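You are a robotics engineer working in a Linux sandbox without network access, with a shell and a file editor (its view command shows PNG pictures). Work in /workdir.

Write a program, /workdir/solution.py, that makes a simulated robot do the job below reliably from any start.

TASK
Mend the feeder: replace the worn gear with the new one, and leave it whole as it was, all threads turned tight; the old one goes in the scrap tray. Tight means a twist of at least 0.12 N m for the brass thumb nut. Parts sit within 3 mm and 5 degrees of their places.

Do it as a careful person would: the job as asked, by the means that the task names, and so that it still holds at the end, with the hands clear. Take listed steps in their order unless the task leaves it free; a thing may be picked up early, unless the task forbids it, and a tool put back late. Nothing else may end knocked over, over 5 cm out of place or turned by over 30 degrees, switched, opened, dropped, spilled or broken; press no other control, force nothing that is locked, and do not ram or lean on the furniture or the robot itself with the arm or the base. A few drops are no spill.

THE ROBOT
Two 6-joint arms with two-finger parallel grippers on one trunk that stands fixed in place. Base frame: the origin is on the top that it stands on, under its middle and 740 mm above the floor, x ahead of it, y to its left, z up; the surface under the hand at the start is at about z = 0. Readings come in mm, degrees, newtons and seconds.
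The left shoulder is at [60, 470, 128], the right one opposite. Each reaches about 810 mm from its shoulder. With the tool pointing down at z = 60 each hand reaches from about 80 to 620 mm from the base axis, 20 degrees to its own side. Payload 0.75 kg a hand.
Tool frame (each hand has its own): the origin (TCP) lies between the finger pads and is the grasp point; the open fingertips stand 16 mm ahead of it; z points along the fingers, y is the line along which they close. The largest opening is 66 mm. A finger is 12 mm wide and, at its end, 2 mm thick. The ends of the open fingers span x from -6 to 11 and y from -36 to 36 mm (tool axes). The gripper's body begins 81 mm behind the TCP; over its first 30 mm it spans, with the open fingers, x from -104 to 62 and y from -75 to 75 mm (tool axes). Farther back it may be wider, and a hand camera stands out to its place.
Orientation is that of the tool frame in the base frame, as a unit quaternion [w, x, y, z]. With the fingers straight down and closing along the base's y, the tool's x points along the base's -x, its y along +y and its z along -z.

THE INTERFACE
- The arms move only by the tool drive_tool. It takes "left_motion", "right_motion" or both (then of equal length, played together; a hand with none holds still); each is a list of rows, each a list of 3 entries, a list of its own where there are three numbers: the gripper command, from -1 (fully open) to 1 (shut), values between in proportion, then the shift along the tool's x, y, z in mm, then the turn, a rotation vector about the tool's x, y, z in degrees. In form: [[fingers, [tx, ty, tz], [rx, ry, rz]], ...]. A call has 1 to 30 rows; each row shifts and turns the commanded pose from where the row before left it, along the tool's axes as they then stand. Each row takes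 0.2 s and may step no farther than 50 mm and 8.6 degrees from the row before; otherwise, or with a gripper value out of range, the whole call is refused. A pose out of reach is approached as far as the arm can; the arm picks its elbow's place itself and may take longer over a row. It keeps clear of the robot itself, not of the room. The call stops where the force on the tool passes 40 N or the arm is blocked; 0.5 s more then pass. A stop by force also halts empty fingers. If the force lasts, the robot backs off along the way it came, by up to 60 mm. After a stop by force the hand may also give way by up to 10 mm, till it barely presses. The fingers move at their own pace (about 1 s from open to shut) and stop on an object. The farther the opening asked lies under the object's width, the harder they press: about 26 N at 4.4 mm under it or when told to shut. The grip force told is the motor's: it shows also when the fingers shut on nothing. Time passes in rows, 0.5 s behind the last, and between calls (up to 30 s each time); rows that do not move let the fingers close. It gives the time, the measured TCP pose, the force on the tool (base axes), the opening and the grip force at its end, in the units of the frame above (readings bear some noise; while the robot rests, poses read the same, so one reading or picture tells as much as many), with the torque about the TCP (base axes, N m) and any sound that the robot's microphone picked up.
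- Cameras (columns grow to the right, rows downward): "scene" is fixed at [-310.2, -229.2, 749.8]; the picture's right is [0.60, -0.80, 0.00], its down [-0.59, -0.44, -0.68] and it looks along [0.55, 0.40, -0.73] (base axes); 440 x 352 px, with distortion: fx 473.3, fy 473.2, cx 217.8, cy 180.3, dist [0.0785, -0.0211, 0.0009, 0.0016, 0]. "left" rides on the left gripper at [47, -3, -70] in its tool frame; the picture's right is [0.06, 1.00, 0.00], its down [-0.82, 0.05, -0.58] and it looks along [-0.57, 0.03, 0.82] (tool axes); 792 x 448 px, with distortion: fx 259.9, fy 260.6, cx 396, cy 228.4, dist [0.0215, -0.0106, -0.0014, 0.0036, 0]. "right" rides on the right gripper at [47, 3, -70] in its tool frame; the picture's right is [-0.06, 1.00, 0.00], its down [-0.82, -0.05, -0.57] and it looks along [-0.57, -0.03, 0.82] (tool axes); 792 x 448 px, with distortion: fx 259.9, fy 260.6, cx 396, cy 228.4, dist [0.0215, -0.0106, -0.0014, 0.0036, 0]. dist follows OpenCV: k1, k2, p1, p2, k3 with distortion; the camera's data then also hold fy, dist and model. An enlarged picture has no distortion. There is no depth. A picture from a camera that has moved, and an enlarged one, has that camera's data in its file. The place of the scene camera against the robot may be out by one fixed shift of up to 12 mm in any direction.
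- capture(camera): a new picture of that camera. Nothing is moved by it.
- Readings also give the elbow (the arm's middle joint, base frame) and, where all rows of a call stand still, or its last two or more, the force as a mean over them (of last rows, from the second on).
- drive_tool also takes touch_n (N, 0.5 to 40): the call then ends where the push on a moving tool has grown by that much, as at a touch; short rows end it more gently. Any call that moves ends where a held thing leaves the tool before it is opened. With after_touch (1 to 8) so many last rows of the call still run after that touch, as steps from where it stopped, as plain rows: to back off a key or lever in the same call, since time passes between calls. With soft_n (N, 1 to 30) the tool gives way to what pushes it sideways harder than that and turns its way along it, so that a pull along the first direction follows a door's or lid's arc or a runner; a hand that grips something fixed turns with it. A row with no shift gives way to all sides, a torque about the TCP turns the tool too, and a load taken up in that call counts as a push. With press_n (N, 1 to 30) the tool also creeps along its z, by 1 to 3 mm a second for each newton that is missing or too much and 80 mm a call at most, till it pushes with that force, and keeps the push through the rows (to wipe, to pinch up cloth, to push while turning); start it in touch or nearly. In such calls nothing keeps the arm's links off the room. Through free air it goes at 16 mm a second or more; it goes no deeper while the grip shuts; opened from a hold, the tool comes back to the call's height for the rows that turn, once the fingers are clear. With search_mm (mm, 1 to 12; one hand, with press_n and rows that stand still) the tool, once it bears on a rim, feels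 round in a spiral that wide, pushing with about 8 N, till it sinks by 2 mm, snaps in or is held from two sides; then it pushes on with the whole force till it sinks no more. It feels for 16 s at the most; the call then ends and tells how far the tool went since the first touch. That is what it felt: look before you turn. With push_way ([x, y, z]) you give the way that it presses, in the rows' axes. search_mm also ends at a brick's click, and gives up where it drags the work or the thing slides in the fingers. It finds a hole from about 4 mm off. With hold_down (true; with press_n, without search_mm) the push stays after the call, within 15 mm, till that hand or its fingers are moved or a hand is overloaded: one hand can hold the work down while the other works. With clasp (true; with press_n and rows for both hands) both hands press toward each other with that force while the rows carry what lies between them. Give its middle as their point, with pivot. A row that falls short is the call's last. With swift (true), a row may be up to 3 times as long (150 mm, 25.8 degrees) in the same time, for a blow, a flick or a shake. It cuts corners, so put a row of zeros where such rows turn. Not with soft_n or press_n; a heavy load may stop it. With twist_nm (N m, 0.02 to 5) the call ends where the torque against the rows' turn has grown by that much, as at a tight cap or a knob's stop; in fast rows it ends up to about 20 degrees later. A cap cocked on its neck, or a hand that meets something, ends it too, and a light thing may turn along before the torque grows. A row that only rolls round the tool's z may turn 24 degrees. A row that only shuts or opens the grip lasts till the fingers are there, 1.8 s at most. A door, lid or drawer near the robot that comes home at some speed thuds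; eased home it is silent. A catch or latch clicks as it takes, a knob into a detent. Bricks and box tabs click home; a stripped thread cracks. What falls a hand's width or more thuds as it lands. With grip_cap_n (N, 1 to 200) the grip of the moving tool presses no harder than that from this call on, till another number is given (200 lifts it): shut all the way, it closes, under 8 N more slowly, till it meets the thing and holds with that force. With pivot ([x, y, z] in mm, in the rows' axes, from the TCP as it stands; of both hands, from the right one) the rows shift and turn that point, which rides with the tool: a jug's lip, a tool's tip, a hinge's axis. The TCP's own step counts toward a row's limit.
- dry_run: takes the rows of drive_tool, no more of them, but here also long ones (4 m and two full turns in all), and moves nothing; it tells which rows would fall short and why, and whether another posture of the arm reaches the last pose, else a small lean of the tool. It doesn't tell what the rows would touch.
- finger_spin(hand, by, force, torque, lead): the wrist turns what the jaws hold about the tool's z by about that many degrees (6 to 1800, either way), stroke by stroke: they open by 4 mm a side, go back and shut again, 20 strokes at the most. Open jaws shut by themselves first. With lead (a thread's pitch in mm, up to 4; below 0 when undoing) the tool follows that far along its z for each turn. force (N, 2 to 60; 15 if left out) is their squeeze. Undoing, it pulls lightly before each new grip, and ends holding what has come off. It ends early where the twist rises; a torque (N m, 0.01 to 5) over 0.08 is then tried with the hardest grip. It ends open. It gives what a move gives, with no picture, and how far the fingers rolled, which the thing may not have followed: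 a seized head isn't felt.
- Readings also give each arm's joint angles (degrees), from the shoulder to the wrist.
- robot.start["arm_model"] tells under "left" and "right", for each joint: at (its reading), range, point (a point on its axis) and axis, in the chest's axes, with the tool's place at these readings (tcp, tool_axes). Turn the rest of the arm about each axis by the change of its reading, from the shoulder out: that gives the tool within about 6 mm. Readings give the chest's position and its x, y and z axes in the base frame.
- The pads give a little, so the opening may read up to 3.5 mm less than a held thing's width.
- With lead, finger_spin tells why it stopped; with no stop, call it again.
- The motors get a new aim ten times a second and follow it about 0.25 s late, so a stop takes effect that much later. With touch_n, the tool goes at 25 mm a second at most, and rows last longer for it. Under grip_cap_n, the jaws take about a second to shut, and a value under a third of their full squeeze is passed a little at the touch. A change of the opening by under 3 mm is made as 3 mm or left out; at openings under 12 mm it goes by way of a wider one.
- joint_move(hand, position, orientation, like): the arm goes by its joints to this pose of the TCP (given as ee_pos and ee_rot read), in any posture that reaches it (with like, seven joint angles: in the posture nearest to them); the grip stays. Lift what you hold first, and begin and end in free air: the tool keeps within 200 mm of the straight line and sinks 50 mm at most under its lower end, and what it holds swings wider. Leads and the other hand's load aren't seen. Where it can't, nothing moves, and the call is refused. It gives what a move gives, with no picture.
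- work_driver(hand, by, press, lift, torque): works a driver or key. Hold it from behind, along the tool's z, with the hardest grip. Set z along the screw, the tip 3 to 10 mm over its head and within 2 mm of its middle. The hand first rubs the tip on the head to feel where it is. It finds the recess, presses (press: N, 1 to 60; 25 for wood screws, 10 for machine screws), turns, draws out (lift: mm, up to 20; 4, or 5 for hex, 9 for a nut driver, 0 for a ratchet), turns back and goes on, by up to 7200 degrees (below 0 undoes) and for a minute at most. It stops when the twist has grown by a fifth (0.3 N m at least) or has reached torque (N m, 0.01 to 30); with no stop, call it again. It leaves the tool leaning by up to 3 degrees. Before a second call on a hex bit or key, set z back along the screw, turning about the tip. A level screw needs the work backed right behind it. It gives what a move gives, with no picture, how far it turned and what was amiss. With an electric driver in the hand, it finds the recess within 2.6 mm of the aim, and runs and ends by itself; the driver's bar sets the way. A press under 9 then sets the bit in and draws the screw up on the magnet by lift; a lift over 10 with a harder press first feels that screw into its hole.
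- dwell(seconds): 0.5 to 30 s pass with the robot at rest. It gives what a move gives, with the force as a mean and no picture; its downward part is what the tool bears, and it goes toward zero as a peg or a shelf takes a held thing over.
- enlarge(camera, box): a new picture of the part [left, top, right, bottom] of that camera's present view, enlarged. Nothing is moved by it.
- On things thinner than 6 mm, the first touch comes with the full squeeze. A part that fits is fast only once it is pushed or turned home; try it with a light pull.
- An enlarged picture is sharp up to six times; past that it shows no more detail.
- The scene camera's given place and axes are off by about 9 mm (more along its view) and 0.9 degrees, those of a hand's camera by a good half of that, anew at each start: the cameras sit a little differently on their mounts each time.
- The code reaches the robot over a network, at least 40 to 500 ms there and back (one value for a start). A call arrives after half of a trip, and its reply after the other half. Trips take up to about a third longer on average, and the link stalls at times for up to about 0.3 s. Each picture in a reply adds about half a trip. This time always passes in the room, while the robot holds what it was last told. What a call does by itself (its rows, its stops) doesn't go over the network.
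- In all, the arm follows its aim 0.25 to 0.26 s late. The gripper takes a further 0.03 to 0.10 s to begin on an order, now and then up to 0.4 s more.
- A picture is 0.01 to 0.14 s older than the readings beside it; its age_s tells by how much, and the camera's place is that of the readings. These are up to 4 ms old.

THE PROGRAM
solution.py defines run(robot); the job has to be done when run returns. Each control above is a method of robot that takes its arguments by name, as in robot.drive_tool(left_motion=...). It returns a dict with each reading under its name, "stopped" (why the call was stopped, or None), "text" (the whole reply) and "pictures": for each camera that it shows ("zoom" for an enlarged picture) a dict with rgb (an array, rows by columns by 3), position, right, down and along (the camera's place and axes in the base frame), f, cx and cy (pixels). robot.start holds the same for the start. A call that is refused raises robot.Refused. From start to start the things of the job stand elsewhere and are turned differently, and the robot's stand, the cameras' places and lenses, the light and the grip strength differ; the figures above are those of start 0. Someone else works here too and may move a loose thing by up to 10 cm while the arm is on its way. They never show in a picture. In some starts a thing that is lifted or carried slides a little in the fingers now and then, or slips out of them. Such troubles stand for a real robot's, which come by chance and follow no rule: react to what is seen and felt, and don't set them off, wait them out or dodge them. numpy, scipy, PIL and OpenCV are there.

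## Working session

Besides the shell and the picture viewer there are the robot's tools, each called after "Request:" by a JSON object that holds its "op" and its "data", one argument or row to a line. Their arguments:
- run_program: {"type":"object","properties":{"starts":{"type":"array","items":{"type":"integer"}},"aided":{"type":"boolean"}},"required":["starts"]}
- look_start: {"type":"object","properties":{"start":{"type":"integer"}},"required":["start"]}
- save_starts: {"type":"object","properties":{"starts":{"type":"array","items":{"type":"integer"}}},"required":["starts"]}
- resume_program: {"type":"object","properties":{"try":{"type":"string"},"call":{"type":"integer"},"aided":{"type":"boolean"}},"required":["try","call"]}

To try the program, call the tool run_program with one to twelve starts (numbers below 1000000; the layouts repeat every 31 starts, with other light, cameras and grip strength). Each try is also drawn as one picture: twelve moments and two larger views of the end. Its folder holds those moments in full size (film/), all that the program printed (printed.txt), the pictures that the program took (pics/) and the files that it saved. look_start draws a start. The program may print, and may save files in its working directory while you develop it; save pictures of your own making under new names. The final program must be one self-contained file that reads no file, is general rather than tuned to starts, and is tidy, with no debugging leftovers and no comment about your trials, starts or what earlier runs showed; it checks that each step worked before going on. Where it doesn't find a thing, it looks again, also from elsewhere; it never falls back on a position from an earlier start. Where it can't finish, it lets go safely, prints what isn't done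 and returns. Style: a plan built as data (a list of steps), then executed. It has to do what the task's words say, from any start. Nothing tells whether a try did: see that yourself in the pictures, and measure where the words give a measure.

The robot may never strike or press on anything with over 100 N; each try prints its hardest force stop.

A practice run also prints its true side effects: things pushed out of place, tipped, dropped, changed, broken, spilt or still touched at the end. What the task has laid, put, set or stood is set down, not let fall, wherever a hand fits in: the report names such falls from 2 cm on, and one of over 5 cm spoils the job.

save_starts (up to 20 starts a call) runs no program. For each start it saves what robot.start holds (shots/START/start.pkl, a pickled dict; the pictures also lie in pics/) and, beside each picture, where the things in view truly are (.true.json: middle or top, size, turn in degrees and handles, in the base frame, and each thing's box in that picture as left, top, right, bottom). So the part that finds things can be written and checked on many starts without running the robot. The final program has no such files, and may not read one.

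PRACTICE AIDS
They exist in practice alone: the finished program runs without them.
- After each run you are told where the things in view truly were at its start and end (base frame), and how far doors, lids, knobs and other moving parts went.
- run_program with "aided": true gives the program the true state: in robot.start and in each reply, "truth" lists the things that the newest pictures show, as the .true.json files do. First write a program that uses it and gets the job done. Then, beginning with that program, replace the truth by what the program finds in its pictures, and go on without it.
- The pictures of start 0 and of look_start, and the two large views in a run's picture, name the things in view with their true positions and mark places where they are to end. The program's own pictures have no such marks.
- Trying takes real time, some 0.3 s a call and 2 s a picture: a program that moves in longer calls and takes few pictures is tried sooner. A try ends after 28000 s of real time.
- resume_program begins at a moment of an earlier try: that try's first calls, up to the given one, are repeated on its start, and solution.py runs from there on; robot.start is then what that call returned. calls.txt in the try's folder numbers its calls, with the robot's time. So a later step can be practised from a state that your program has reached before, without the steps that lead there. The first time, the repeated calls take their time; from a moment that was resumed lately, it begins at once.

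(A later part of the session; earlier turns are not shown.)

```bash
cd /workdir; cat src/b_things.py; cat src/e_see.py
```

```text
# The feeder's frame: origin on the table under the shaft, x along the cover towards the lever.
# A part's frame: origin at the foot of its bore (the cover: between its bores), axes as when fitted.

def feeder_shape():
    solids = [block("black", -55.3, 55.3, -45.25, 45.25, 0, 10.4, 1.5, foot=False),
              prism("teal", oblong(-43, 43, -29, 29, 6), 52, 58),
              block("teal", -29, 29, -15, 15, 14, 52, weight=0),
              block("teal", -47, 47, -15, 15, 10, 14, weight=0),
              block("teal", 28, 34, -25, -17, 58, 66.5, weight=0)]
    for x, y, top in ((0, 0, 72.1), (20, 19, 77.3)):
        solids += [prism("teal", circle(2.5, x, y, 8), 58, top - 1, weight=0),
                   prism("steel", circle(1.8, x, y, 16), top - 0.2, top)]
    for side in (1, -1):
        outward = shift(8, 0, 63.4) @ turn(x=-90 * side)
        solids += [block("teal", 3.2, 12.4, *sorted([12.5 * side, 29 * side]), 58, 67.8, 0.7),
                   prism("brass", circle(4, n=6), 29, 33, outward, weight=0),
                   prism("white", circle(1.8, n=16), 33, 43.1, outward),
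                   prism("teal", circle(6, 35 * side), 58, 80.2, crease=True),
                   prism("steel", circle(3, 35 * side, n=16), 80, 90.5),
                   cone("steel", 3, 2.05, 90.5, 92.4, 35 * side, crease=True)]
    return Shape(solids)


@lru_cache
def finger_shape(opening):
    """The ends of both fingers in the tool's frame."""
    root = np.array([[17.25, 22.1, -30], [-12.35, 22.1, -30], [-18.45, 4.5, -30], [17.25, 4.5, -30]])
    tip = np.array([[8.05, 1.8, 16.1], [-1.85, 1.8, 16.1], [-1.85, 0, 16.1], [8.05, 0, 16.1]])
    root, tip = root + [0, opening / 2, 0], tip + [0, opening / 2, 0]
    return Shape([Solid("finger", root, tip, foot=False),
                  Solid("finger", (root * [1, -1, 1])[::-1], (tip * [1, -1, 1])[::-1], foot=False)], spacing=0.6)


@lru_cache
def finger_points(opening):
    """Points all over both fingers in the tool's frame."""
    heights = [-81, -30, 16.1]
    bounds = [[-25, -18.5, -1.9], [25, 17.3, 8.1], [4.5, 4.5, 0], [42, 22.1, 1.8]]
    rims = [rim(*(np.interp(z, heights, bound) for bound in bounds), z, 6) for z in np.arange(16.1, -81, -5)]
    points = np.vstack(rims) + [0, opening / 2, 0]
    return np.vstack([points, points * [1, -1, 1]])


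BODY = np.vstack([rim(-35, 35, -75, 75, -81), rim(-104, 62, -25, 25, -81), rim(35, 62, -21, 21, -60),
                  rim(-35, 35, -35, 35, -200)])
HAND = np.vstack([BODY, rim(-19, 17, -38, 38, -30)])


def nut_shape(wheel):
    return Shape(wheel + [prism("brass", circle(7.4), 0, 5, crease=True)],
                 [(0, 0, 14, 3.3, 1), (0, 0, 0, 3.95, -1)], spacing=0.5)


def gear_shape(material):
    return Shape([cone(material, 8.0, 7.65, 0, 14, n=32, crease=True)],
                 [(0, 0, 14, 2.7, 1), (0, 0, 0, 2.7, -1)], spacing=0.5)


FEEDER = feeder_shape()
TRAY = Shape([prism("red", oblong(-55, 55, -45, 45, 8), 0, 22)], spacing=2)
TRAY_WALLS = Shape([block("red", *sides, 0, 22) for sides in
                    ((-55, -49, -43, 43), (49, 55, -43, 43), (-53, 53, -45, -39), (-53, 53, 39, 45))], spacing=10)
BOARD_HEIGHT = 9.0
NUT = nut_shape([prism("brass", circle(12.1), 5, 14, crease=True)])
FLUTED_NUT = nut_shape([prism("brass", circle(12.45, n=6), 5, 14, turn(z=15 * k), crease=True) for k in range(4)])
COVER = Shape([prism("grey", oblong(-43, 43, -15, 15, 6.2, 2), 0, 6), block("grey", -13, 13, -7, 7, 4, 18, 1.5)],
              [(x, 0, z, 3.56, way) for x in (35, -35) for z, way in ((6, 1), (0, -1))])
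LEVER = Shape([prism("orange", oblong(-6, 6, -63, 7, 4), 0, 20), prism("orange", oblong(-16, 0, -26, -12, 3), 15, 20),
               prism("steel", circle(2.35, -3.6, -19, 16), 20, 20.3),
               prism("steel", circle(5.5, -3.6, -19, 16), 3, 8, weight=0)],
              [(0, 0, 20, 2.9, 1), (0, 0, 0, 2.9, -1)])

# Some parts have much the same outline either way up. Each mark gives the height about which the part flips, the end
# that bears the mark (1 top, -1 foot, 0 neither), and how many times more the brightness ripples along its first lines
# than along its second.
ARC = circle(7.8, n=240)[np.arange(-37, 37)]
TEETH = (7, 0, 1, [np.c_[ARC, np.full(len(ARC), z)] for z in (3.5, 4.25, 5)],
         [np.c_[ARC, np.full(len(ARC), z)] for z in (9, 9.75, 10.5)])
BOSS = (9.5, -1, 5, [np.linspace((x, 5.4 * side, 0), (x, 8.8 * side, 0), 25) for x in (-1, 0, 1) for side in (1, -1)],
        [np.linspace((-1.7, y * side, 0), (1.7, y * side, 0), 25) for y in (5.3, 5.8, 9) for side in (1, -1)])
KNOB = (3, 1, 2.5, [np.linspace((x, -11, 17), (x, 11, 17), 60) for x in (-8, -4, 0, 4, 8)],
        [np.linspace((x, -11, 6), (x, 11, 6), 60) for x in (-25, -23, 23, 25)])


# ---------------------------------------------------------------- the things and where they are

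PADS = shift(2.7, 0, 12.6)           # the middle of the fingers' ends in the tool's frame
TUMBLES = [(25, 60), (50, 36), (75, 30), (105, 30), (130, 36), (155, 60)]        # tips, and steps of spin, all round


class Rest:
    """A way for a thing to lie: turned by spin, then tipped by an angle about the x axis of its place.

    The pads take it at a point where it is so wide. To tip it back they close along that axis or, with the hand at
    a given slant, across it; a small thing can be shifted from any side. Each grip comes with the hand's orientation
    for setting it down."""

    def __init__(self, shape, angle, point=None, width=0, spin=0, across=None):
        self.angle, self.width, self.pose = angle, width, lying(shape, turn(x=angle) @ turn(z=spin))
        self.centre, self.height = apply(self.pose, shape.middle), apply(self.pose, shape.points)[:, 2].mean()
        self.grips = []
        tipping = (90, 270) if across is None else (0, 180)
        for yaw in () if point is None else range(0, 360, 30) if angle % 180 and shape.size < 30 else tipping:
            for pitch in (-33, -16, 0, 16, 32, 44):
                hand = turn(x=across or 0) @ turn(z=yaw) @ DOWN @ turn(y=pitch)
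                grip = inv(self.pose) @ shift(*apply(self.pose, point)) @ hand @ inv(PADS)
                backs = np.linspace(angle, 0, angle // 2 + 1) if yaw in tipping else [0]
                releases = [turn(x=-back) @ hand for back in backs]
                clear = [release for release in releases
                         if apply(lying(shape, release @ inv(grip)) @ grip, BODY)[:, 2].min() > 12]
                if clear and apply(self.pose @ grip, BODY)[:, 2].min() > 18:
                    self.grips.append((grip, clear[0]))

    def twin(self, spin):
        """The same for a thing that is turned about its own axis by an angle that does not show."""
        twin = copy(self)
        twin.pose = self.pose @ turn(z=spin)
        twin.grips = [(turn(z=-spin) @ grip, release) for grip, release in self.grips]
        return twin


class Thing:
    """A thing rides on the feeder, on an arm or on nothing; local is its pose on that."""

    def __init__(self, name, shape, colour=None, period=360, seat=None, grip=None, pinch=0.0, peg=0.0,
                 rests=((0,),), leanings=(), mark=None):
        self.name, self.shape, self.colour, self.mark = name, shape, colour, mark
        self.period = period            # it looks the same after this turn; 0 if it is round
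        self.seat = seat                # its place in the feeder
        self.grip = grip                # the tool's pose on it
        self.pinch = pinch              # the opening that is read when it is held
        self.peg = peg                  # height over its seat at which it meets its peg
        rests, leanings = ([Rest(shape, *way) for way in ways] for ways in (rests, leanings))
        spins = range(0, 360, period or 30)
        self.distinct = [rest for rest in rests if not (mark and rest.angle == 180)]        # by their outlines
        self.stable = [rest.twin(spin) for rest in rests for spin in spins]
        self.rests = self.stable + [rest.twin(spin) for rest in leanings for spin in spins]
        self.long = bool(leanings)      # it may lean on something; if it has no colour, all such poses are tried
        self.tumbles = [Rest(shape, angle, spin=spin - 45)
                        for angle, step in TUMBLES for spin in range(0, period, step) if self.long and not colour]
        self.middle, self.long_axis = shape.middle, np.eye(3)[np.ptp(shape.corners, axis=0).argmax()]
        self.radius = np.linalg.norm((shape.corners - self.middle)[:, :2], axis=1).max()
        self.on, self.local = None, None
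        self.found_at = None            # its pose when it was last searched for
        self.release = None             # if it was taken up tumbled, the hand's orientation for setting it down
        self.cramped = None             # the arm that has had no room to tip it back
        self.board = np.zeros((0, 3))   # points of the spares board beside it
        self.failed_grips = []          # poses from which the hand has missed it
        self.farther = 0.0              # how much farther from the camera it is in the hand than it looks

    @property
    def pose(self):
        return self.local if self.on is None else self.on.pose @ self.local

    @property
    def centre(self):
        return self.pose @ shift(*self.middle)

    @property
    def spot(self):
        """The point under its middle on which it lies."""
        return np.r_[self.centre[:2, 3], apply(self.pose, self.shape.corners)[:, 2].min()]

    @property
    def stance(self):
        """The pose that it is to be given on a place while it is still held."""
        return np.eye(4) if self.release is None else lying(self.shape, self.release @ self.local)

    def put(self, on, pose):
        self.on, self.local = on, pose if on is None else inv(on.pose) @ pose

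    def rest_in(self, pose):
        return min(self.rests, key=lambda rest: lean(pose @ inv(rest.pose)))

    def falls_to(self, pose):
        """The way in which it comes to lie if it is let go in this pose; it leaves a tall stance more easily."""
        return min(self.stable, key=lambda rest: lean(pose @ inv(rest.pose)) * rest.height ** 2)

    def trued(self, pose):
        """A measured pose, made level if it nearly is."""
        for rest in self.stable:
            place = pose @ inv(rest.pose)
            if lean(place) < 7:
                return level(place, place[2, 3]) @ rest.pose
        return pose

    def grips(self, pose):
        """The proper ways to hold it where it stands, in its own frame."""
        free = self.shape is NUT or not self.period and pose[2, 3] < 30
        pads = shift(x=0 if self.shape is NUT else -PADS[0, 3])
        return [self.grip @ turn(z=spin) @ pads for spin in range(0, 360, 30 if free else 180)]

    def makeshifts(self, pose):
        """Other ways to take it up, as (grip, width, release); a long part that leans has those of all near rests."""
        tilts = {rest: lean(pose @ inv(rest.pose)) for rest in self.rests}
        limit = 60 if self.long and min(map(tilts.get, self.stable)) > 7 else min(tilts.values()) + 1
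        return [(grip, rest.width, release) for rest in tilts if tilts[rest] < limit for grip, release in rest.grips]


def make_things():
    gear = dict(period=0, seat=shift(z=58), grip=shift(z=21.5) @ turn(z=90) @ DOWN, pinch=14.7, peg=14.1)
    gear_rests = [(0, (0, 0, 9), 16), (90, (0, 0, 7), 16), (180, (0, 0, 5), 16)]
    nut = dict(period=0, grip=shift(z=23) @ DOWN, pinch=23.3, peg=6.4, mark=BOSS,
               rests=[(0, (0, 0, 11), 24), (43, (0, 0, 10), 24), (90, (0, 0, 9.5), 24), (180, (0, 0, 6.5), 24)])
    along = [[(0, (0, y, 15), 12), (57, (2, y, 11.5), 23, 90, 10), (180, (0, y, 4), 12, -90, 0),
              (90, (0, y, 10), 20, 90, 0), (90, (0, y, 10), 20, -90, 0)] for y in (-42, -55, -1)]
    lever = dict(seat=shift(20, 19, 58), grip=shift(0, -2.5, 29) @ turn(z=90) @ DOWN, pinch=11.1, peg=19.3,
                 rests=along[0][:3] + [(90, (-12.5, -19, 17.5), 14, -90)],
                 leanings=[(90, (0, -2, 10), 12), (90, (0, -54, 10), 12, 180), (90, (0, -2, 10), 20, 0, 0),
                           (90, (0, -54, 10), 20, 180, 0), *along[0][3:], *along[1], *along[2][1:]])
    cover = dict(period=180, seat=shift(z=80), grip=shift(z=25.5) @ DOWN, pinch=12.8, peg=12.4,
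                 rests=[(0, (0, 0, 14), 14, 90), (124, (25, 8, 3), 6, 0, 34), (180, (0, 0, 2), 30, 0, 0)],
                 leanings=[(40, (0, 0, 14.5), 26), (90, (33, 0, 3), 30, 90)])
    return [Thing("feeder", FEEDER, "teal"),
            Thing("scrap tray", TRAY, "red", 180),
            Thing("new gear", gear_shape("brass"), **gear, rests=gear_rests, mark=TEETH),
            Thing("worn gear", gear_shape("worn"), **gear, rests=gear_rests[:2]),
            Thing("lever", LEVER, "orange", **lever),
            Thing("cover", COVER, **cover, mark=KNOB),
            Thing("first nut", NUT, seat=shift(35, 0, 86), **nut),
            Thing("second nut", NUT, seat=shift(-35, 0, 86), **nut)]


class Shot:
    """An enlarged picture with the posture from which it was taken."""

    def __init__(self, arm, box):
        self.arm, self.joints, self.fingers = arm, arm.joints, finger_shape(round(arm.opening * 2) / 2)
        self.view = View(arm.robot.enlarge(camera=arm.side, box=box)["pictures"]["zoom"])

    @classmethod
    def of(cls, arm, points, margin):
        """A shot that shows these points of the base frame with a margin (mm) round them."""
        lens, seen = arm.lens, apply(inv(arm.eye), points)
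        pixels, rim = lens.project(seen), margin * lens.f / max(30, seen[:, 2].mean())
        low, high = np.clip(pixels.min(0) - rim, 0, lens.size), np.clip(pixels.max(0) + rim, 0, lens.size)
        half = lens.size / 2 * np.clip(((high - low) / lens.size).max(), 1 / 6, 0.98)
        middle = np.clip((low + high) / 2, half, lens.size - half)
        return cls(arm, np.r_[middle - half, middle + half].round().astype(int).tolist())

    @property
    def eye(self):
        return self.arm.forward(self.joints + self.arm.bias)[0] @ self.arm.camera

    def ground(self, pixels, z):
        """Where the rays through these pixels come down to the height z."""
        eye = self.eye
        rays = self.view.rays(pixels) @ eye[:3, :3].T
        return eye[:3, 3] + rays * (z - eye[2, 3]) / rays[..., 2:]

    def coloured(self, rgb, colour):
        """Which of these values show a colour."""
        tints, wanted = tone(rgb)[..., 1:] - self.arm.table_tint, tone(COLOURS[colour][0])[1:]
        return (tints @ wanted > PALEST[colour] * wanted @ wanted) & (unit(tints) @ unit(wanted) > 0.92)

    def shows(self, points, colour):
        """Which of these points of the base frame are seen against a colour."""
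        pixels = self.view.project(apply(inv(self.eye), points))
        return self.coloured(self.view.colours(pixels), colour) & self.view.inside(pixels)

    def colour_share(self, thing, seen, others):
        """How much of what should show the thing's colour does so."""
        view = self.view
        corners = view.project(apply(seen, thing.shape.corners))
        pixels = np.stack(np.meshgrid(*np.linspace(corners.min(0), corners.max(0), 24).T), -1).reshape(-1, 2)
        own = view.cast(pixels, [(thing.shape, seen), *others])[1] == MATERIALS.index(thing.colour)
        own &= view.inside(pixels)
        return (own & self.coloured(view.colours(pixels[None])[0], thing.colour)).sum() / max(1, own.sum())

    def board_beside(self, thing):
        """Points of the spares board's top near a thing that lies on the table, in the thing's frame."""
        x, y = np.meshgrid(*[np.arange(-45, 46, 2.0)] * 2)
        points = thing.spot + np.stack([x, y, 0 * x + BOARD_HEIGHT], -1)
        pixels = self.view.project(apply(inv(self.eye), points))
        own = np.isfinite(self.view.cast(pixels.reshape(-1, 2), [(thing.shape, inv(self.eye) @ thing.pose)])[0])
        wood = self.shows(points, "wood") & ~own.reshape(x.shape)
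        broad = cv2.morphologyEx(wood.astype(np.uint8), cv2.MORPH_OPEN, np.ones((5, 5))) > 0
        return apply(inv(thing.pose), points[broad & (thing.spot[2] < BOARD_HEIGHT / 2)])

    def spots(self, thing):
        """Places at which something of about the thing's colour or size stands out."""
        view = self.view
        scale = view.f / self.eye[2, 3] / 4
        small = cv2.resize(view.rgb, None, fx=0.25, fy=0.25, interpolation=cv2.INTER_AREA)
        if thing.colour:
            strength = self.coloured(small, thing.colour)
        else:
            calm = cv2.medianBlur(small, int(scale * 20) * 2 + 1)
            strength = (np.linalg.norm(tone(small) - tone(calm), axis=-1) / 0.25).clip(0, 1)
        strength = cv2.GaussianBlur(strength.astype(np.float32), (0, 0), 0.45 * thing.radius * scale)
        reach = int(0.7 * thing.radius * scale) * 2 + 1
        peaks = strength >= cv2.dilate(strength, np.ones((reach, reach)))
        rows, columns = np.nonzero(peaks & (strength > (0.02 if thing.colour else 0.1)))
        pixels = np.c_[columns, rows][np.argsort(-strength[rows, columns])] * 4 + 1.5
        return [(x, y, z) for x, y, z in self.ground(pixels, thing.middle[2])
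                if -90 < x < 420 and abs(y) < 480 and norm([x, y] - self.arm.shoulder[:2]) > 150]


def carve(thing, shots):
    """For either end first, poses of a long part along the space that shows its colour in all these pictures."""
    grid = np.stack(np.meshgrid(*[np.arange(-66, 67, 3.0)] * 3), -1) + [*thing.centre[:2, 3], 66]
    filled = np.all([shot.shows(grid.reshape(-1, len(grid), 3), thing.colour) for shot in shots], 0)
    lumps = label(filled.reshape(grid.shape[:3]))[0]
    points = grid[lumps == 1 + np.bincount(lumps.ravel(), minlength=2)[1:].argmax()]
    if len(points) < 100:
        return []
    axis = np.linalg.eigh(np.cov(points.T))[1][:, -1]
    along = frame(points.mean(0), Rotation.align_vectors([axis], [thing.long_axis])[0].as_matrix())
    return [[along @ turn(z=end) @ turn(*(roll * thing.long_axis)) @ shift(*-thing.middle)
             for roll in range(0, 360, 20)] for end in (0, 180)]


def commonest_tint(shots):
    """The colour contrasts that most of these pictures' brighter parts have."""
    tones = np.vstack([tone(shot.view.smooth[::4, ::4]).reshape(-1, 3) for shot in shots])
    bins = np.linspace(-0.4, 0.4, 41)
    counts = np.histogram2d(*tones[tones[:, 0] > np.percentile(tones[:, 0], 25), 1:].T, [bins, bins])[0]
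    return bins[list(np.unravel_index(cv2.GaussianBlur(counts, (0, 0), 1.5).argmax(), counts.shape))] + 0.01


class Chart:
    """Where the table top has been seen bare."""
    CELL = 4.0

    def __init__(self):
        x, y = np.meshgrid(np.arange(-60, 380, self.CELL), np.arange(-480, 481, self.CELL), indexing="ij")
        self.points = np.stack([x, y, 0 * x], -1)
        self.bare = np.zeros(x.shape, bool)
        self.low = self.bare.copy()                 # bare at the last overview, or taken by a known thing

    def note(self, shot, things):
        view = shot.view
        seen = apply(inv(shot.eye), self.points)
        pixels = view.project(seen)
        shown = view.inside(pixels, 2) & (seen[..., 2] > 10)
        unmeasured = shot.arm.held and shot.arm.held.release is not None
        for nudge in np.vstack([circle(8, n=4), circle(0.08 * view.f, n=8 if unmeasured else 0)]):
            shown[shown] = np.isinf(view.cast(pixels[shown] + nudge, things)[0])
        shown = cv2.erode(shown.astype(np.uint8), np.ones((3, 3))) > 0
        tinted = np.linalg.norm(tone(view.colours(pixels))[..., 1:] - shot.arm.table_tint, axis=-1) > 0.2
        edged = view.sharpness(pixels, 0.7 * self.CELL * view.f / shot.eye[2, 3]) > 0.09
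        self.bare[shown] = ~(tinted | edged)[shown]

    def cells(self, points):
        index = np.round((points[..., :2] - self.points[0, 0, :2]) / self.CELL).astype(int)
        return tuple(np.moveaxis(index.clip(0, np.array(self.bare.shape) - 1), -1, 0))

    def room(self, taken):
        """For each cell, how far the bare table reaches round it, short of the taken points."""
        bare = np.pad(self.bare[1:-1, 1:-1], 1).astype(np.uint8)
        bare[self.cells(taken)] = 0
        return cv2.distanceTransform(bare, cv2.DIST_L2, 5) * self.CELL

    def front(self, y, least):
        """The x at which the bare table ends ahead, within a finger's breadth of each y."""
        x = self.points[:, 0, 0]
        ends = x[(~self.low & (x >= least)[:, None] | (x == x[-1])[:, None]).argmax(0)]
        return np.interp(y, self.points[0, :, 1], minimum_filter1d(ends, 11))


def sharpen(view, shape, fit, spread, others, about):
    """A nut is found by its round outline, and then measured by its flutes."""
    if shape is not NUT:
        return fit
    fits = [view.fit(FLUTED_NUT, fit[0] @ turn(z=angle), [*spread[:5], 4], others, (8, 5, 3, 2.5), about=about)
            for angle in (-5, 0, 5)]
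    return max([fit] + fits, key=lambda fit: fit[1])


def right_way_up(view, thing, seen):
    """Of a pose and its flipped twin, the one that agrees with the thing's mark."""
    height, end, ratio, rippled, even = thing.mark
    flip = shift(z=height) @ turn(y=180) @ shift(z=-height)
    if end and abs(unit(inv(seen)[:3, 3])[2]) < 0.7:
        return seen
    if end * inv(seen)[2, 3] < 0:
        seen = seen @ flip
    x, y, _ = inv(seen)[:3, 3]
    facing = seen if thing.period else seen @ turn(z=np.degrees(np.arctan2(y, x)))
    DEBUG("  mark", view.ripple(rippled, facing) / view.ripple(even, facing))
    return seen if view.ripple(rippled, facing) > ratio * view.ripple(even, facing) else seen @ flip


def recede(seen, thing, distance):
    """A pose in a camera's frame, moved away along the line of sight to the thing's top."""
    return shift(*(distance * unit(apply(seen, thing.middle * [1, 1, 2])))) @ seen


def calibrate_camera(arm):
    """Find where the camera sits on the hand from the outline of the open fingers."""
    given = inv(arm.camera)
    shot = Shot.of(arm, apply(arm.pose, [[0, -45, 16], [0, 45, 16], [0, 0, -20]]), 11)
    guesses = shot.view.sweep(shot.fingers, [shift(z=d) @ given for d in range(-21, 22, 3)], 150)[:5]
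    tool, share, _ = max((shot.view.fit(shot.fingers, guess, [8, 8, 8, 0.3, 0.3, 0.3], prior=given)
                          for _, guess in guesses), key=lambda fit: fit[1])
    DEBUG("calib", share, twist(inv(tool) @ given), KEEP(shot, None, None))
    if share > 0.6:
        arm.camera = inv(tool)
    return share > 0.85


def learn_bias(arm, seen, covariance):
    """A thing that stands level on the table tells how the joints' readings are off."""
    pose = arm.eye @ seen
    tool, jacobian = arm.forward(arm.joints + arm.bias)
    jacobian[:3] += np.radians(np.cross(jacobian[3:].T, pose[:3, 3] - tool[:3, 3])).T
    miss, rows = Arm.gap(level(pose, 0), pose)[2:5], jacobian[2:5]
    axes = np.kron(np.eye(2), pose[:3, :3])
    noise = (axes @ covariance @ axes.T)[2:5, 2:5]
    spread = np.diag(arm.bias_spread ** 2)
    arm.bias = arm.bias + spread @ rows.T @ np.linalg.solve(rows @ spread @ rows.T + noise, miss)
    arm.bias_spread = np.maximum(0.5 * arm.bias_spread, [0.3, 0.3, 0.4, 0.5, 0.5, 0.3])
```

```bash
cd /workdir; cat src/f_bench.py
```

```text
# ---------------------------------------------------------------- getting about and looking

TRAVEL = 165.0                      # height of the TCP on its ways
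OVERVIEW = 300.0
OVERVIEW_PLACES = [(30, 250), (190, 290), (150, 100)]
PERCHES = [(x, y, 58) for x in (-26, 0, 26) for y in (-16, 16)] + [(x, 0, 86) for x in (-28, 0, 28)]
PROPS = [(0, 0, 58), (65, 0, 5), (-65, 0, 5), (0, 50, 5), (0, -50, 5)]      # where a long part may lean on the feeder
SLOPE = 0.36                        # how far a standing leaflet leans back for each mm of height


class Bench:
    """Both arms, the things on the table, and the ways between them."""

    def __init__(self, robot):
        self.arms = [Arm(robot, side) for side in ("left", "right")]
        self.things = {thing.name: thing for thing in make_things()}
        self.feeder, self.tray = self.things["feeder"], self.things["scrap tray"]
        for thing in self.things.values():
            if thing.seat is not None and thing.name != "new gear":
                thing.on, thing.local = self.feeder, thing.seat
        self.chart, self.shots, self.assemblies = Chart(), [], {}
        self.retries = 0                # of the present step; each looks from a little elsewhere
        self.troubles = Trouble, robot.Refused, np.linalg.LinAlgError

    def placed(self):
        return [t for t in self.things.values() if t.local is not None and (t.on is not self.feeder or self.found)]

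    @property
    def found(self):
        return self.feeder.local is not None

    # ---- ways

    def front(self, y):
        """The x of whatever stands on the table beyond the feeder, as the leaflet may."""
        feeder = self.feeder.pose if self.feeder.found_at is None else self.feeder.found_at
        return self.chart.front(y, feeder[0, 3] + 85)

    def beyond(self, pose):
        return self.found and pose[0, 3] > self.front(pose[1, 3])

    def clearance(self, tool):
        """How far the hand's body stays from the table, the mast, the arms' bases, the feeder and the leaflet."""
        x, y, z = apply(tool, HAND).T
        posts = [(0, 0, 22, 1000), (0, 0, 52, 70)]
        posts += [(*arm.shoulder[:2], radius, top) for arm in self.arms for radius, top in ((125, 45), (80, 200))]
        gaps = [z + 15, x + SLOPE * z + 60]
        if self.found:
            gaps.append(self.front(y) + SLOPE * z - x)
            if tool[2, 3] < 60:
                gaps.append(np.full(len(x), self.assembly().distance(apply(inv(self.feeder.pose) @ tool, HAND))))
        gaps += [np.maximum(np.hypot(x - px, y - py) - radius, z - top) for px, py, radius, top in posts]
        return float(np.min(gaps))

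    def finger_room(self, thing, tool, opening):
        """How far the open fingers stay from all else on their last way to a loose thing."""
        points = np.vstack([apply(tool @ shift(z=-back), finger_points(opening)) for back in (0, 25, 50)])
        shapes = {self.feeder: self.assembly(), self.tray: TRAY_WALLS}
        gaps = [shapes.get(other, other.shape).distance(apply(inv(other.pose), points))
                for other in self.placed() if other.on is None and other is not thing]
        low = points[points[:, 2] < thing.spot[2] + BOARD_HEIGHT + 2]
        board = cdist(low[:, :2], apply(thing.pose, thing.board)[:, :2]).min(1, initial=np.inf)
        table = points[:, 2].min() - min(thing.spot[2], BOARD_HEIGHT) + 7
        return min(*gaps, table, board.min(initial=np.inf) - 0.3 * (board < 1.5).sum())

    def in_tray(self, thing):
        return thing.on is None and np.abs((inv(self.tray.pose) @ thing.centre)[:3, 3] / [48, 38, 22]).max() < 1

    def cost(self, arm, tool):
        """How awkward a pose is for an arm; infinite if it cannot come down to it from above."""
        joints = arm.posture(tool)
        if joints is None or arm.posture(shift(z=max(0, 140 - tool[2, 3])) @ tool) is None:
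            return np.inf
        cramped = 10 * max(0, joints[2] - 152) + 0.05 * abs(joints[5]) + max(0, abs(joints[5]) - 150)
        return 3 * max(0, 22 - self.clearance(tool)) + cramped

    def travel(self, arm, goal):
        """Up, across round the mast, and down to the goal; the other arm makes way first."""
        for other in self.arms:
            if other is not arm and other.sign * other.pose[1, 3] < 370:
                self.go_home(other)
        self.cross(arm, goal)

    def squeeze(self, arm, tool):
        """By how much a hand on its way, with what it holds, comes too near the mast or the leaflet."""
        load = [apply(arm.held.local, arm.held.shape.corners)] if arm.held else []
        x, y, z = apply(tool, np.vstack([HAND, *load])).T
        leaflet = (self.front(y) + SLOPE * z - x).min() if self.found else np.inf
        return 2 * max(0, 34 - np.hypot(x, y).min()) + max(0, 15 - leaflet)

    def cross(self, arm, goal):
        ends = [arm.above(T, TRAVEL - T[2, 3]) for T in (arm.pose, goal)]
        first, last = (T if arm.posture(plumb(T)) is None else plumb(T) for T in ends)
        x, y, z = (first[:3, 3] + last[:3, 3]) / 2
        vias = [(max(x, out), arm.sign * max(arm.sign * y, 60), z) for out in (170, 220)]
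        vias += [(170, T[1, 3], z) for T in (first, last)]
        least, best = np.inf, None
        for way in [[]] + [[frame(via, T[:3, :3]) for T in (first, last)] for via in vias]:
            route = [ends[0], first, *way, last, ends[1], goal]
            try:
                path = arm.line(route, 35)
            except Unreachable:
                continue
            squeeze = sum(self.squeeze(arm, arm.forward(joints + arm.bias)[0]) for joints in path)
            if squeeze + 0.1 * len(path) < least:
                least, best = squeeze + 0.1 * len(path), route
            if not squeeze:
                break
        if best is None:
            raise Unreachable(f"the {arm.side} arm has no way to a place")
        DEBUG("    route", least, len(best), goal[:3, 3]) if least > 8 else 0
        arm.move(*best, speed=35)

    def go_home(self, arm):
        self.cross(arm, shift(200, 400 * arm.sign, OVERVIEW) @ DOWN)

    def unfold(self, arm):
        """Rise over the leaflet, leaning the tool outward where the reach is short, and go home."""
        pose = arm.pose
        outward = unit(np.cross(pose[:3, 3] - arm.shoulder, [0, 0, 1]))
        raised = [shift(*pose[:2, 3], max(pose[2, 3], OVERVIEW)) @ turn(*(outward * angle)) @ frame(rot=pose[:3, :3])
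                  for angle in range(0, 60, 5)]
        arm.move(next((goal for goal in raised if arm.posture(goal) is not None), pose))
        arm.move(shift(200, 400 * arm.sign, OVERVIEW) @ DOWN)

    def hidden(self, eye, point):
        """How many of eight points round a point beside the feeder are hidden by it."""
        if not self.found or point[2] > 30:
            return 0
        eye, *points = apply(inv(self.feeder.pose), [eye[:3, 3], *(point + np.c_[circle(12, n=8), np.full(8, 8)])])
        return (self.assembly().hit(eye, points - eye)[0] < 1).sum()

    def watch(self, arm, point, height, side=(0, 0, 0)):
        """Go where the hand's camera sees this point from that much above it, and aslant if a side is given."""
        options = []
        height += 8 * self.retries
        for yaw in range(12 * self.retries % 30, 360, 30):
            for back in (0.2, 0.35, 0.5, 0.7):
                tool = shift(*point) @ turn(z=yaw) @ shift(-back * (height + 70) + 47, 0, height) @ DOWN
                eye = tool @ arm.camera
                poor = 40 * back + 10 * self.hidden(eye, point) - 120 * unit(eye[:3, 3] - point) @ side
                if not any(side) or self.clearance(tool) > 8:
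                    options.append((self.cost(arm, tool) + poor, tool))
        for cost, tool in sorted(options, key=lambda option: option[0])[:6]:
            if np.isfinite(cost):
                with suppress(Unreachable):
                    self.travel(arm, tool)
                    return True
        return False

    def nearest_arm(self, pose):
        return min(self.arms, key=lambda arm: norm(pose[:2, 3] - arm.shoulder[:2]))

    # ---- looking

    def assembly(self):
        """The feeder with the parts that are on it, as one shape."""
        parts = tuple(thing for thing in self.things.values() if thing.on is self.feeder)
        if parts not in self.assemblies:
            self.assemblies[parts] = joined([(FEEDER, np.eye(4))] + [(part.shape, part.seat) for part in parts])
        return self.assemblies[parts]

    def scenery(self, shot, leave_out=()):
        """The fingers and the known things as (shape, pose) in a shot's frame; the hollow tray is a backdrop."""
        world, tool = inv(shot.eye), inv(shot.arm.camera)
        scenery = [(shot.fingers, tool)]
        for thing in self.placed():
            if thing not in leave_out and thing.on is shot.arm:
                scenery.append((thing.shape, tool @ thing.local))
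            elif thing not in leave_out and thing.on not in self.arms:
                scenery.append((thing.shape, world @ thing.pose @ shift(z=-26 * (thing is self.tray))))
        return scenery

    def search_feeder(self, shot, guess, slack):
        """The feeder's pose in a shot, from a guess that may be off by slack (mm) and by several degrees."""
        parts = [thing for thing in self.things.values() if thing.on is self.feeder]
        others, deck = self.scenery(shot, [self.feeder, *parts]), shift(z=60)
        best, middles = (guess, 0.0), [guess]
        for tilts in ([(0, 0)], circle(4, n=4), circle(8, n=8)):
            guesses = [middle @ deck @ turn(x, y, yaw) @ inv(deck)
                       for middle in middles for x, y in tilts for yaw in range(-8, 9, 4)]
            fit = shot.view.locate(self.assembly(), guesses, slack, [10, 10, 10, 5, 5, 8], others, deck, 3)
            best = max(best, fit, key=lambda fit: fit[1])
            if best[1] > 0.7:
                break
            middles = [guess, frame(best[0][:3, 3], guess[:3, :3])]
        return best[0]

    def look_at_feeder(self, arm, slack=0.0):
        """Measure where the feeder stands; it may be off by slack (mm)."""
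        feeder, was = self.feeder, self.feeder.local
        shot = Shot.of(arm, apply(was, FEEDER.corners), slack + 3)
        seen = inv(arm.eye) @ level(was, 0)
        if slack:
            seen = self.search_feeder(shot, seen, slack)
            feeder.local = arm.eye @ seen
        seen, share, covariance = shot.view.fit(FEEDER, seen, [5, 5, 3, 1.5, 1.5, 3], self.scenery(shot, [feeder]),
                                                about=shift(z=60))
        DEBUG("  feeder", slack, share, twist(inv(was) @ arm.eye @ seen), "at", (arm.eye @ seen)[:3, 3], KEEP(shot, feeder, seen))
        feeder.local = was
        if share < (0.55 if slack else 0.72):
            if slack:
                raise Lost(feeder)
            return self.look_at_feeder(arm, 20)
        learn_bias(arm, seen, covariance)
        feeder.local = arm.eye @ seen
        return shot

    def look_at(self, arm, thing, slack, shot=None):
        """Measure where a thing stands; it may be off by slack (mm)."""
        if thing is self.feeder:
            return self.look_at_feeder(arm, slack)
        shot = shot or Shot.of(arm, apply(thing.pose, thing.shape.corners), slack + 3)
        angles = np.linspace(-0.5, 0.5, 5) * slack if thing.period or 20 < lean(thing.pose) < 160 else [0]
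        about = inv(thing.pose) @ shift(*thing.centre[:3, 3])
        guesses = [inv(arm.eye) @ thing.pose @ about @ turn(z=angle) @ inv(about) for angle in angles]
        terms = [5, 5, 5, 1, 1, 5], self.scenery(shot, [thing]), about
        seen, share, _ = sharpen(shot.view, thing.shape, shot.view.locate(thing.shape, guesses, slack, *terms), *terms)
        DEBUG("  " + thing.name, slack, share, twist(inv(thing.pose) @ arm.eye @ seen), "at", (arm.eye @ seen)[:3, 3], KEEP(shot, thing, seen))
        if share < (0.6 if slack > 10 else 0.4):
            raise Lost(thing)
        if not thing.period:
            seen = seen @ turn(z=-heading(inv(thing.pose) @ arm.eye @ seen))
        thing.put(thing.on, arm.eye @ seen)
        return shot

    def look_in_hand(self, arm):
        """Measure how the held thing sits between the fingers."""
        thing = arm.held
        shot = Shot.of(arm, apply(thing.pose, thing.shape.corners), 6)
        pads = inv(thing.local) @ shift(z=12)
        guess, spread, others = inv(arm.camera) @ thing.local, [2, 0.4, 2, 0.7, 3, 0.7], self.scenery(shot, [thing])
        guess = recede(guess, thing, -thing.farther)
        fit = shot.view.fit(thing.shape, guess, spread, others, (20, 12, 8, 5, 3, 2.5), about=pads)
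        if fit[1] < 0.7:
            guesses = [guess @ pads @ turn(y=angle) @ inv(pads) for angle in range(-20, 21, 5)]
            fit = max(fit, shot.view.locate(thing.shape, guesses, 6, spread, others, pads), key=lambda fit: fit[1])
        seen, share, _ = sharpen(shot.view, thing.shape, fit, spread, others, pads)
        if not thing.period:
            seen = seen @ turn(z=-heading(inv(guess) @ seen))
        seen = recede(seen, thing, thing.farther)
        DEBUG("  in hand", thing.name, share, twist(shift(z=-12) @ arm.camera @ seen @ pads), KEEP(shot, thing, seen))
        if share > 0.35:
            thing.local = arm.camera @ seen
        return share > 0.35

    def overlook(self, offset=(0, 0)):
        """Take pictures of the whole work area from above."""
        self.shots = []
        for arm in self.arms:
            for x, y in np.add(OVERVIEW_PLACES, offset):
                self.travel(arm, shift(x, y * arm.sign, OVERVIEW) @ DOWN)
                if not arm.held and arm.asked < WIDEST:
                    arm.grip(WIDEST)
                self.shots.append(Shot(arm, [198, 0, 594, 224]))
                DEBUG("  overview", KEEP(self.shots[-1], None, None))
            arm.table_tint = commonest_tint([shot for shot in self.shots if shot.arm is arm])

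    def match(self, shot, thing, spot, slack, rest, tilt=3, yaw=0.0, keep=1):
        """How well a picture shows the thing lying so near a spot, how much of its outline agrees, and its pose."""
        shape = self.assembly() if thing is self.feeder else thing.shape
        others = self.scenery(shot, [thing] + [part for part in self.things.values() if part.on is thing])
        view, about = shot.view, inv(rest.pose) @ shift(*rest.centre)
        period = 360 if rest.angle % 180 else thing.period
        yaws = yaw + np.arange(0, period or 1, 12 if thing.period else 20)
        for slack, keep in ((slack, keep), (0.15 * thing.radius + 2, 1)):
            guesses = [inv(shot.eye) @ shift(*spot) @ turn(z=yaw) @ rest.pose for yaw in yaws]
            seen, share, _ = view.locate(shape, guesses, slack, [10, 10, 10, tilt, tilt, 8], others, about, keep)
            spot = shot.ground(view.project(apply(seen, thing.middle)), spot[2] + rest.centre[2]) - rest.centre
            yaws = heading(shot.eye @ seen @ inv(rest.pose)) + np.array([-6, 0, 6] if period else [0])
        shown, whole = (view.outline(shape, seen, hiding)[3].sum() for hiding in (others, ()))
        seen_part = view.inside(view.project(apply(seen, shape.corners))).mean() * min(1, 1.5 * shown / (whole + 1))
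        if shape is LEVER:                      # its slim outline may fit along any straight edge
            share *= min(1, shot.colour_share(thing, seen, others) / 0.6)
        return share * seen_part ** 0.5, (2 * share - 1) * shown, shot.eye @ seen

    def mistaken(self, thing, pose):
        """Whether what looks like a part in this pose is another part, which is known to be there."""
        middle = apply(pose, thing.middle)
        return any(norm(middle[:2] - other.centre[:2, 3]) < 10 and abs(middle[2] - other.centre[2, 3]) < 11
                   for other in self.placed() if other is not thing and other.period == thing.period == 0)

    def likeliest(self, thing, matches):
        """The best matches as (score, pose); those beyond the bare table, where the leaflet stands, come last."""
        best = []
        for score, _, pose in sorted(matches, key=lambda match: -match[0]):
            distinct = thing is self.feeder or all(apart(pose, better) > 25 for _, better in best)
            if score > 0.55 and distinct and not self.mistaken(thing, pose):
                DEBUG("  sighting", thing.name, score, pose[:3, 3], heading(pose), lean(pose))
                best.append((score, pose))
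        return sorted(best[:5], key=lambda sighting: self.beyond(sighting[1]))

    def sightings(self, thing, rests):
        """Poses in which the overview pictures may show a thing."""
        known = [other for other in self.placed() if other not in (thing, self.tray)]
        matches = []
        for shot in self.shots:
            eye = shot.eye[:3, 3]
            for x, y, z in shot.spots(thing)[:3 if thing.colour else 20]:
                sight = unit([x, y, z] - eye)
                hidden = any(norm(np.cross(other.centre[:3, 3] - eye, sight)) < min(other.radius + 6, 30)
                             for other in known)
                if not (hidden and thing.seat is not None):
                    matches += [self.match(shot, thing, (x, y, 0), 0.7 * thing.radius + 4, rest) for rest in rests]
            shot.view.coarse.clear()
        return self.likeliest(thing, matches)

    def sightings_at_feeder(self, thing, rests, spots, slack):
        """Poses in which a part may lie loose near these spots of the feeder."""
        thing.local = None
        arm = self.nearest_arm(self.feeder.pose)
        if not (rests and self.watch(arm, self.feeder.centre[:3, 3], 170)):
            return []
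        self.look_at_feeder(arm, 25)
        shot = Shot.of(arm, apply(self.feeder.pose, FEEDER.corners), slack + 10)
        DEBUG("  at feeder", KEEP(shot, None, None))
        return self.likeliest(thing, [self.match(shot, thing, spot, slack, rest, 12)
                                      for spot in apply(self.feeder.pose, spots) for rest in rests])

    def odd_sightings(self, thing):
        """Poses near which a long part may lean on something."""
        if not thing.colour:
            return self.sightings_at_feeder(thing, thing.tumbles, PROPS, 45)
        poses = [shift(x, y) @ thing.distinct[0].pose for shot in self.shots for x, y, _ in shot.spots(thing)]
        return self.likeliest(thing, [(0.6, 0, pose) for pose in poses if not self.beyond(pose)])

    def candidates(self, thing):
        """Poses in which a thing may lie; the doubtful ones wait until all ways of lying have been tried."""
        searches = [lambda: self.sightings(thing, thing.distinct[:1])]
        if thing.seat is not None:
            searches += [lambda: self.sightings(thing, thing.distinct[1:]),
                         lambda: self.sightings_at_feeder(thing, thing.distinct, PERCHES, 18),
                         lambda: self.odd_sightings(thing)]
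        doubtful = []
        for score, pose in (sighting for search in searches for sighting in search()):
            at_feeder = thing.seat is not None and apart(pose @ shift(*thing.middle), self.feeder.pose) < 100
            if score < (0.9 if at_feeder else 0.7 if thing.long else 0):
                doubtful.append((score, pose))
            else:
                yield pose
        yield from (pose for _, pose in sorted(doubtful, key=lambda sighting: -sighting[0]))

    def refit(self, shot, thing, poses, tilt, keep=2):
        """The best fit to a picture from about these poses, with the length of outline that it bears out."""
        others, guesses = self.scenery(shot, [thing]), [inv(shot.eye) @ pose for pose in poses]
        seen, share, _ = shot.view.locate(thing.shape, guesses, 15, [5, 5, 5, tilt, tilt, tilt], others,
                                          shift(*thing.middle), keep)
        return shot.eye @ seen, (2 * share - 1) * shot.view.outline(thing.shape, seen, others)[3].sum()

    def cross_check(self, arm, thing, shot, rivals):
        """A long part may have one outline in several poses. Gives the one that also fits from both sides."""
        across = unit(np.cross(thing.pose[:3, :3] @ thing.long_axis, [0, 0, 1]))
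        shots = [shot] + [Shot.of(arm, [thing.centre[:3, 3]], thing.radius + 35)
                          for side in (across, -across) if self.watch(arm, thing.centre[:3, 3], 130, side)]
        for poses in carve(thing, shots) if thing.colour and len(shots) > 1 else ():
            for first, shot in enumerate(shots):
                pose, _ = self.refit(shot, thing, poses, 8, 3)
                for other in np.roll(shots, -first - 1):
                    pose, _ = self.refit(other, thing, [pose], 5)
                rivals.append(pose)
        totals = [sum(self.refit(shot, thing, [pose], 3)[1] for shot in shots) for pose in rivals]
        DEBUG("  cross", np.array(sorted([(round(t), round(lean(r))) for t, r in zip(totals, rivals)])[::-1][:8]).ravel(), len(rivals), [KEEP(shot, thing, inv(shot.eye) @ rivals[np.argmax(totals)]) for shot in shots[1:] if rivals])
        if max(totals, default=0) < 60 * len(shots):
            raise Lost(thing)
        return rivals[np.argmax(totals)]

    def identify(self, arm, thing, slack):
        """Tell how a loose thing lies; it may be off by slack (mm)."""
        shot = Shot.of(arm, [thing.centre[:3, 3]], thing.radius + slack)
        tilt = 12 if thing.spot[2] > 30 else 8 if thing.long else 3         # it may lean on something
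        yaw = heading(thing.pose @ inv(thing.rest_in(thing.pose).pose))
        matches = [self.match(shot, thing, thing.spot, reach, rest, tilt, yaw, 3)
                   for rest in thing.distinct for reach in (slack, slack / 3)]
        matches += [self.match(shot, thing, thing.spot, slack / 2, rest, 12, yaw, 2) for rest in thing.tumbles]
        score, most, pose = max(matches, key=lambda match: (match[0] > 0.55, match[1]))
        DEBUG("  identify", thing.name, np.array([m[:2] for m in sorted(matches,key=lambda m:-m[1])[:6]]).T.ravel(), pose[:3, 3], lean(pose), KEEP(shot, thing, inv(arm.eye) @ pose))
        if score > (0.75 if self.beyond(pose) else 0.55):
            thing.put(None, thing.trued(pose))
        elif self.beyond(thing.pose) or not thing.colour:
            raise Lost(thing)
        if thing.long:
            rivals = [pose for score, length, pose in matches if score > 0.55 and length > 0.6 * most and
                      apply(pose, thing.shape.corners)[:, 2].min() > -9]
            thing.put(None, thing.trued(self.cross_check(arm, thing, shot, rivals)))
        else:
            self.look_at(arm, thing, 3, shot)

    def confirm(self, thing, pose):
        """Go and look from two distances whether the thing lies about there; a drawing of it does not agree."""
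        thing.put(None, pose)
        arm = self.nearest_arm(pose)
        try:
            if not self.watch(arm, thing.centre[:3, 3], 150):
                return False
            self.look_at_feeder(arm, 40) if thing is self.feeder else self.identify(arm, thing, 36)
            if thing.seat is None:
                return True
            before, ceiling = thing.centre, 100 if apart(thing.centre, self.feeder.pose) < 70 else 20
            if not (-10 < thing.spot[2] < ceiling + 6 and self.watch(arm, before[:3, 3], 100)):
                return False
            shot = self.look_at(arm, thing, 10)
        except Lost:
            return False
        agrees = norm((thing.centre - before)[:3, 3]) < 8 and -10 < thing.spot[2] < ceiling
        if thing.mark:
            thing.put(None, arm.eye @ right_way_up(shot.view, thing, inv(arm.eye) @ thing.pose))
        thing.board = shot.board_beside(thing)
        return agrees and not self.mistaken(thing, thing.pose)

    def on_its_peg(self, thing):
        """Go and look whether a part that was last known over its peg is on it."""
        if thing.seat is None or thing.local is None or apart(thing.pose, self.feeder.pose @ thing.seat) > 12:
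            return False
        arm, seat = self.nearest_arm(thing.pose), self.feeder.pose @ thing.seat
        thing.on, thing.local = None, None
        if not self.watch(arm, seat[:3, 3], 90):
            return False
        self.look_at_feeder(arm, 25)
        thing.on, thing.local = self.feeder, thing.seat
        try:
            self.look_at(arm, thing, 12)
        except Lost:
            return False
        return apart(thing.local, thing.seat) < 4

    def find(self, thing, fresh=True):
        """Look for a thing all over the work area, and again from other places."""
        if self.on_its_peg(thing):
            return
        was = np.eye(4) if thing.local is None else thing.pose
        for offset in ((0, 0), (40, -40), (-30, 40)):
            thing.on, thing.local = None, None
            if fresh or any(offset):
                self.overlook(offset)
            if any(self.confirm(thing, pose) for pose in self.candidates(thing)):
                if thing.period == 180 and lean(thing.pose) < 20 and (inv(was) @ thing.pose)[0, 0] < 0:
                    thing.local = thing.pose @ turn(z=180)
                thing.found_at = thing.pose
                return self.redraw_chart()
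        thing.local = None
        raise Trouble(f"the {thing.name} cannot be found")

    def redraw_chart(self):
        for shot in self.shots:
            self.chart.note(shot, self.scenery(shot))
        self.chart.low = self.chart.bare.copy()
        for thing in (thing for thing in self.placed() if thing.on is None):
            off = np.abs(apply(inv(thing.centre), self.chart.points))
            self.chart.low |= (off < np.ptp(thing.shape.corners, axis=0) / 2 + 18).all(-1)

    def room_for(self, thing, poses):
        """For each pose on the table, how far the bare top reaches round the held thing and the open fingers."""
        taken = [apply(other.pose, np.vstack([other.shape.points[::7], other.middle + np.c_[circle(24), np.zeros(32)]]))
                 for other in self.placed() if other.on is None]
        hand = apply(thing.stance @ inv(thing.local), np.vstack([rim(-9, 9, -24, 24, 0), HAND]))
        footprint = np.vstack([apply(thing.stance, thing.shape.points), hand[hand[:, 2] < 30]])
        room, gaps = self.chart.room(np.vstack(taken)), np.inf
        for point in np.unique(np.round(footprint[:, :2] / 3), axis=0) * 3:
            gaps = np.minimum(gaps, room[self.chart.cells(poses[:, :2, :2] @ point + poses[:, :2, 3])])
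        return gaps

    def regrip(self, thing, place):
        """How awkward it will be to tip the held thing farther back from this place."""
        rest = thing.falls_to(thing.stance)
        pose = place @ level(thing.stance @ inv(rest.pose), 0) @ rest.pose
        return min((self.cost(thing.on, pose @ grip) for grip, release in rest.grips
                    if thing.falls_to(release @ inv(grip)).angle < rest.angle), default=0)

    def free_place(self, thing, arms):
        """A bare place on the table for the held thing where all these arms reach it, or None."""
        grid = [point for point in self.chart.points[::3, ::3].reshape(-1, 3)
                if all(190 < norm(point[:2] - arm.shoulder[:2]) < 545 for arm in arms)]
        spins = [turn(z=yaw)[:3, :3] for yaw in range(0, 360, 30)]
        poses = np.array([frame(point, spin) for spin in spins for point in grid])
        gaps = self.room_for(thing, poses)
        poses, gaps = poses[gaps > 5], gaps[gaps > 5]
        distances = np.linalg.norm(poses[:, :3, 3] - self.feeder.pose[:3, 3], axis=1)
        awkward = 2 * (20 - gaps).clip(0) + (115 - distances).clip(0) + 0.04 * distances
        awkward += 0.15 * (np.abs(poses[:, 0, 3] - 165) - 55).clip(0)    # away from the table's edge and the leaflet
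        for arm in arms:
            awkward += 0.2 * (260 - np.linalg.norm(poses[:, :2, 3] - arm.shoulder[:2], axis=1)).clip(0)
        least, best = np.inf, None
        for index in np.argsort(awkward):
            tool = poses[index] @ thing.stance @ inv(thing.local)
            if awkward[index] < least and self.clearance(tool) > 5:
                cost = awkward[index] + self.cost(thing.on, tool)
                cost += min(40, self.regrip(thing, poses[index])) if cost < least else 0
                least, best = (cost, poses[index]) if cost < least else (least, best)
        DEBUG("  place", thing.name, least, best is not None and (best[:2, 3], heading(best)))
        return best
```

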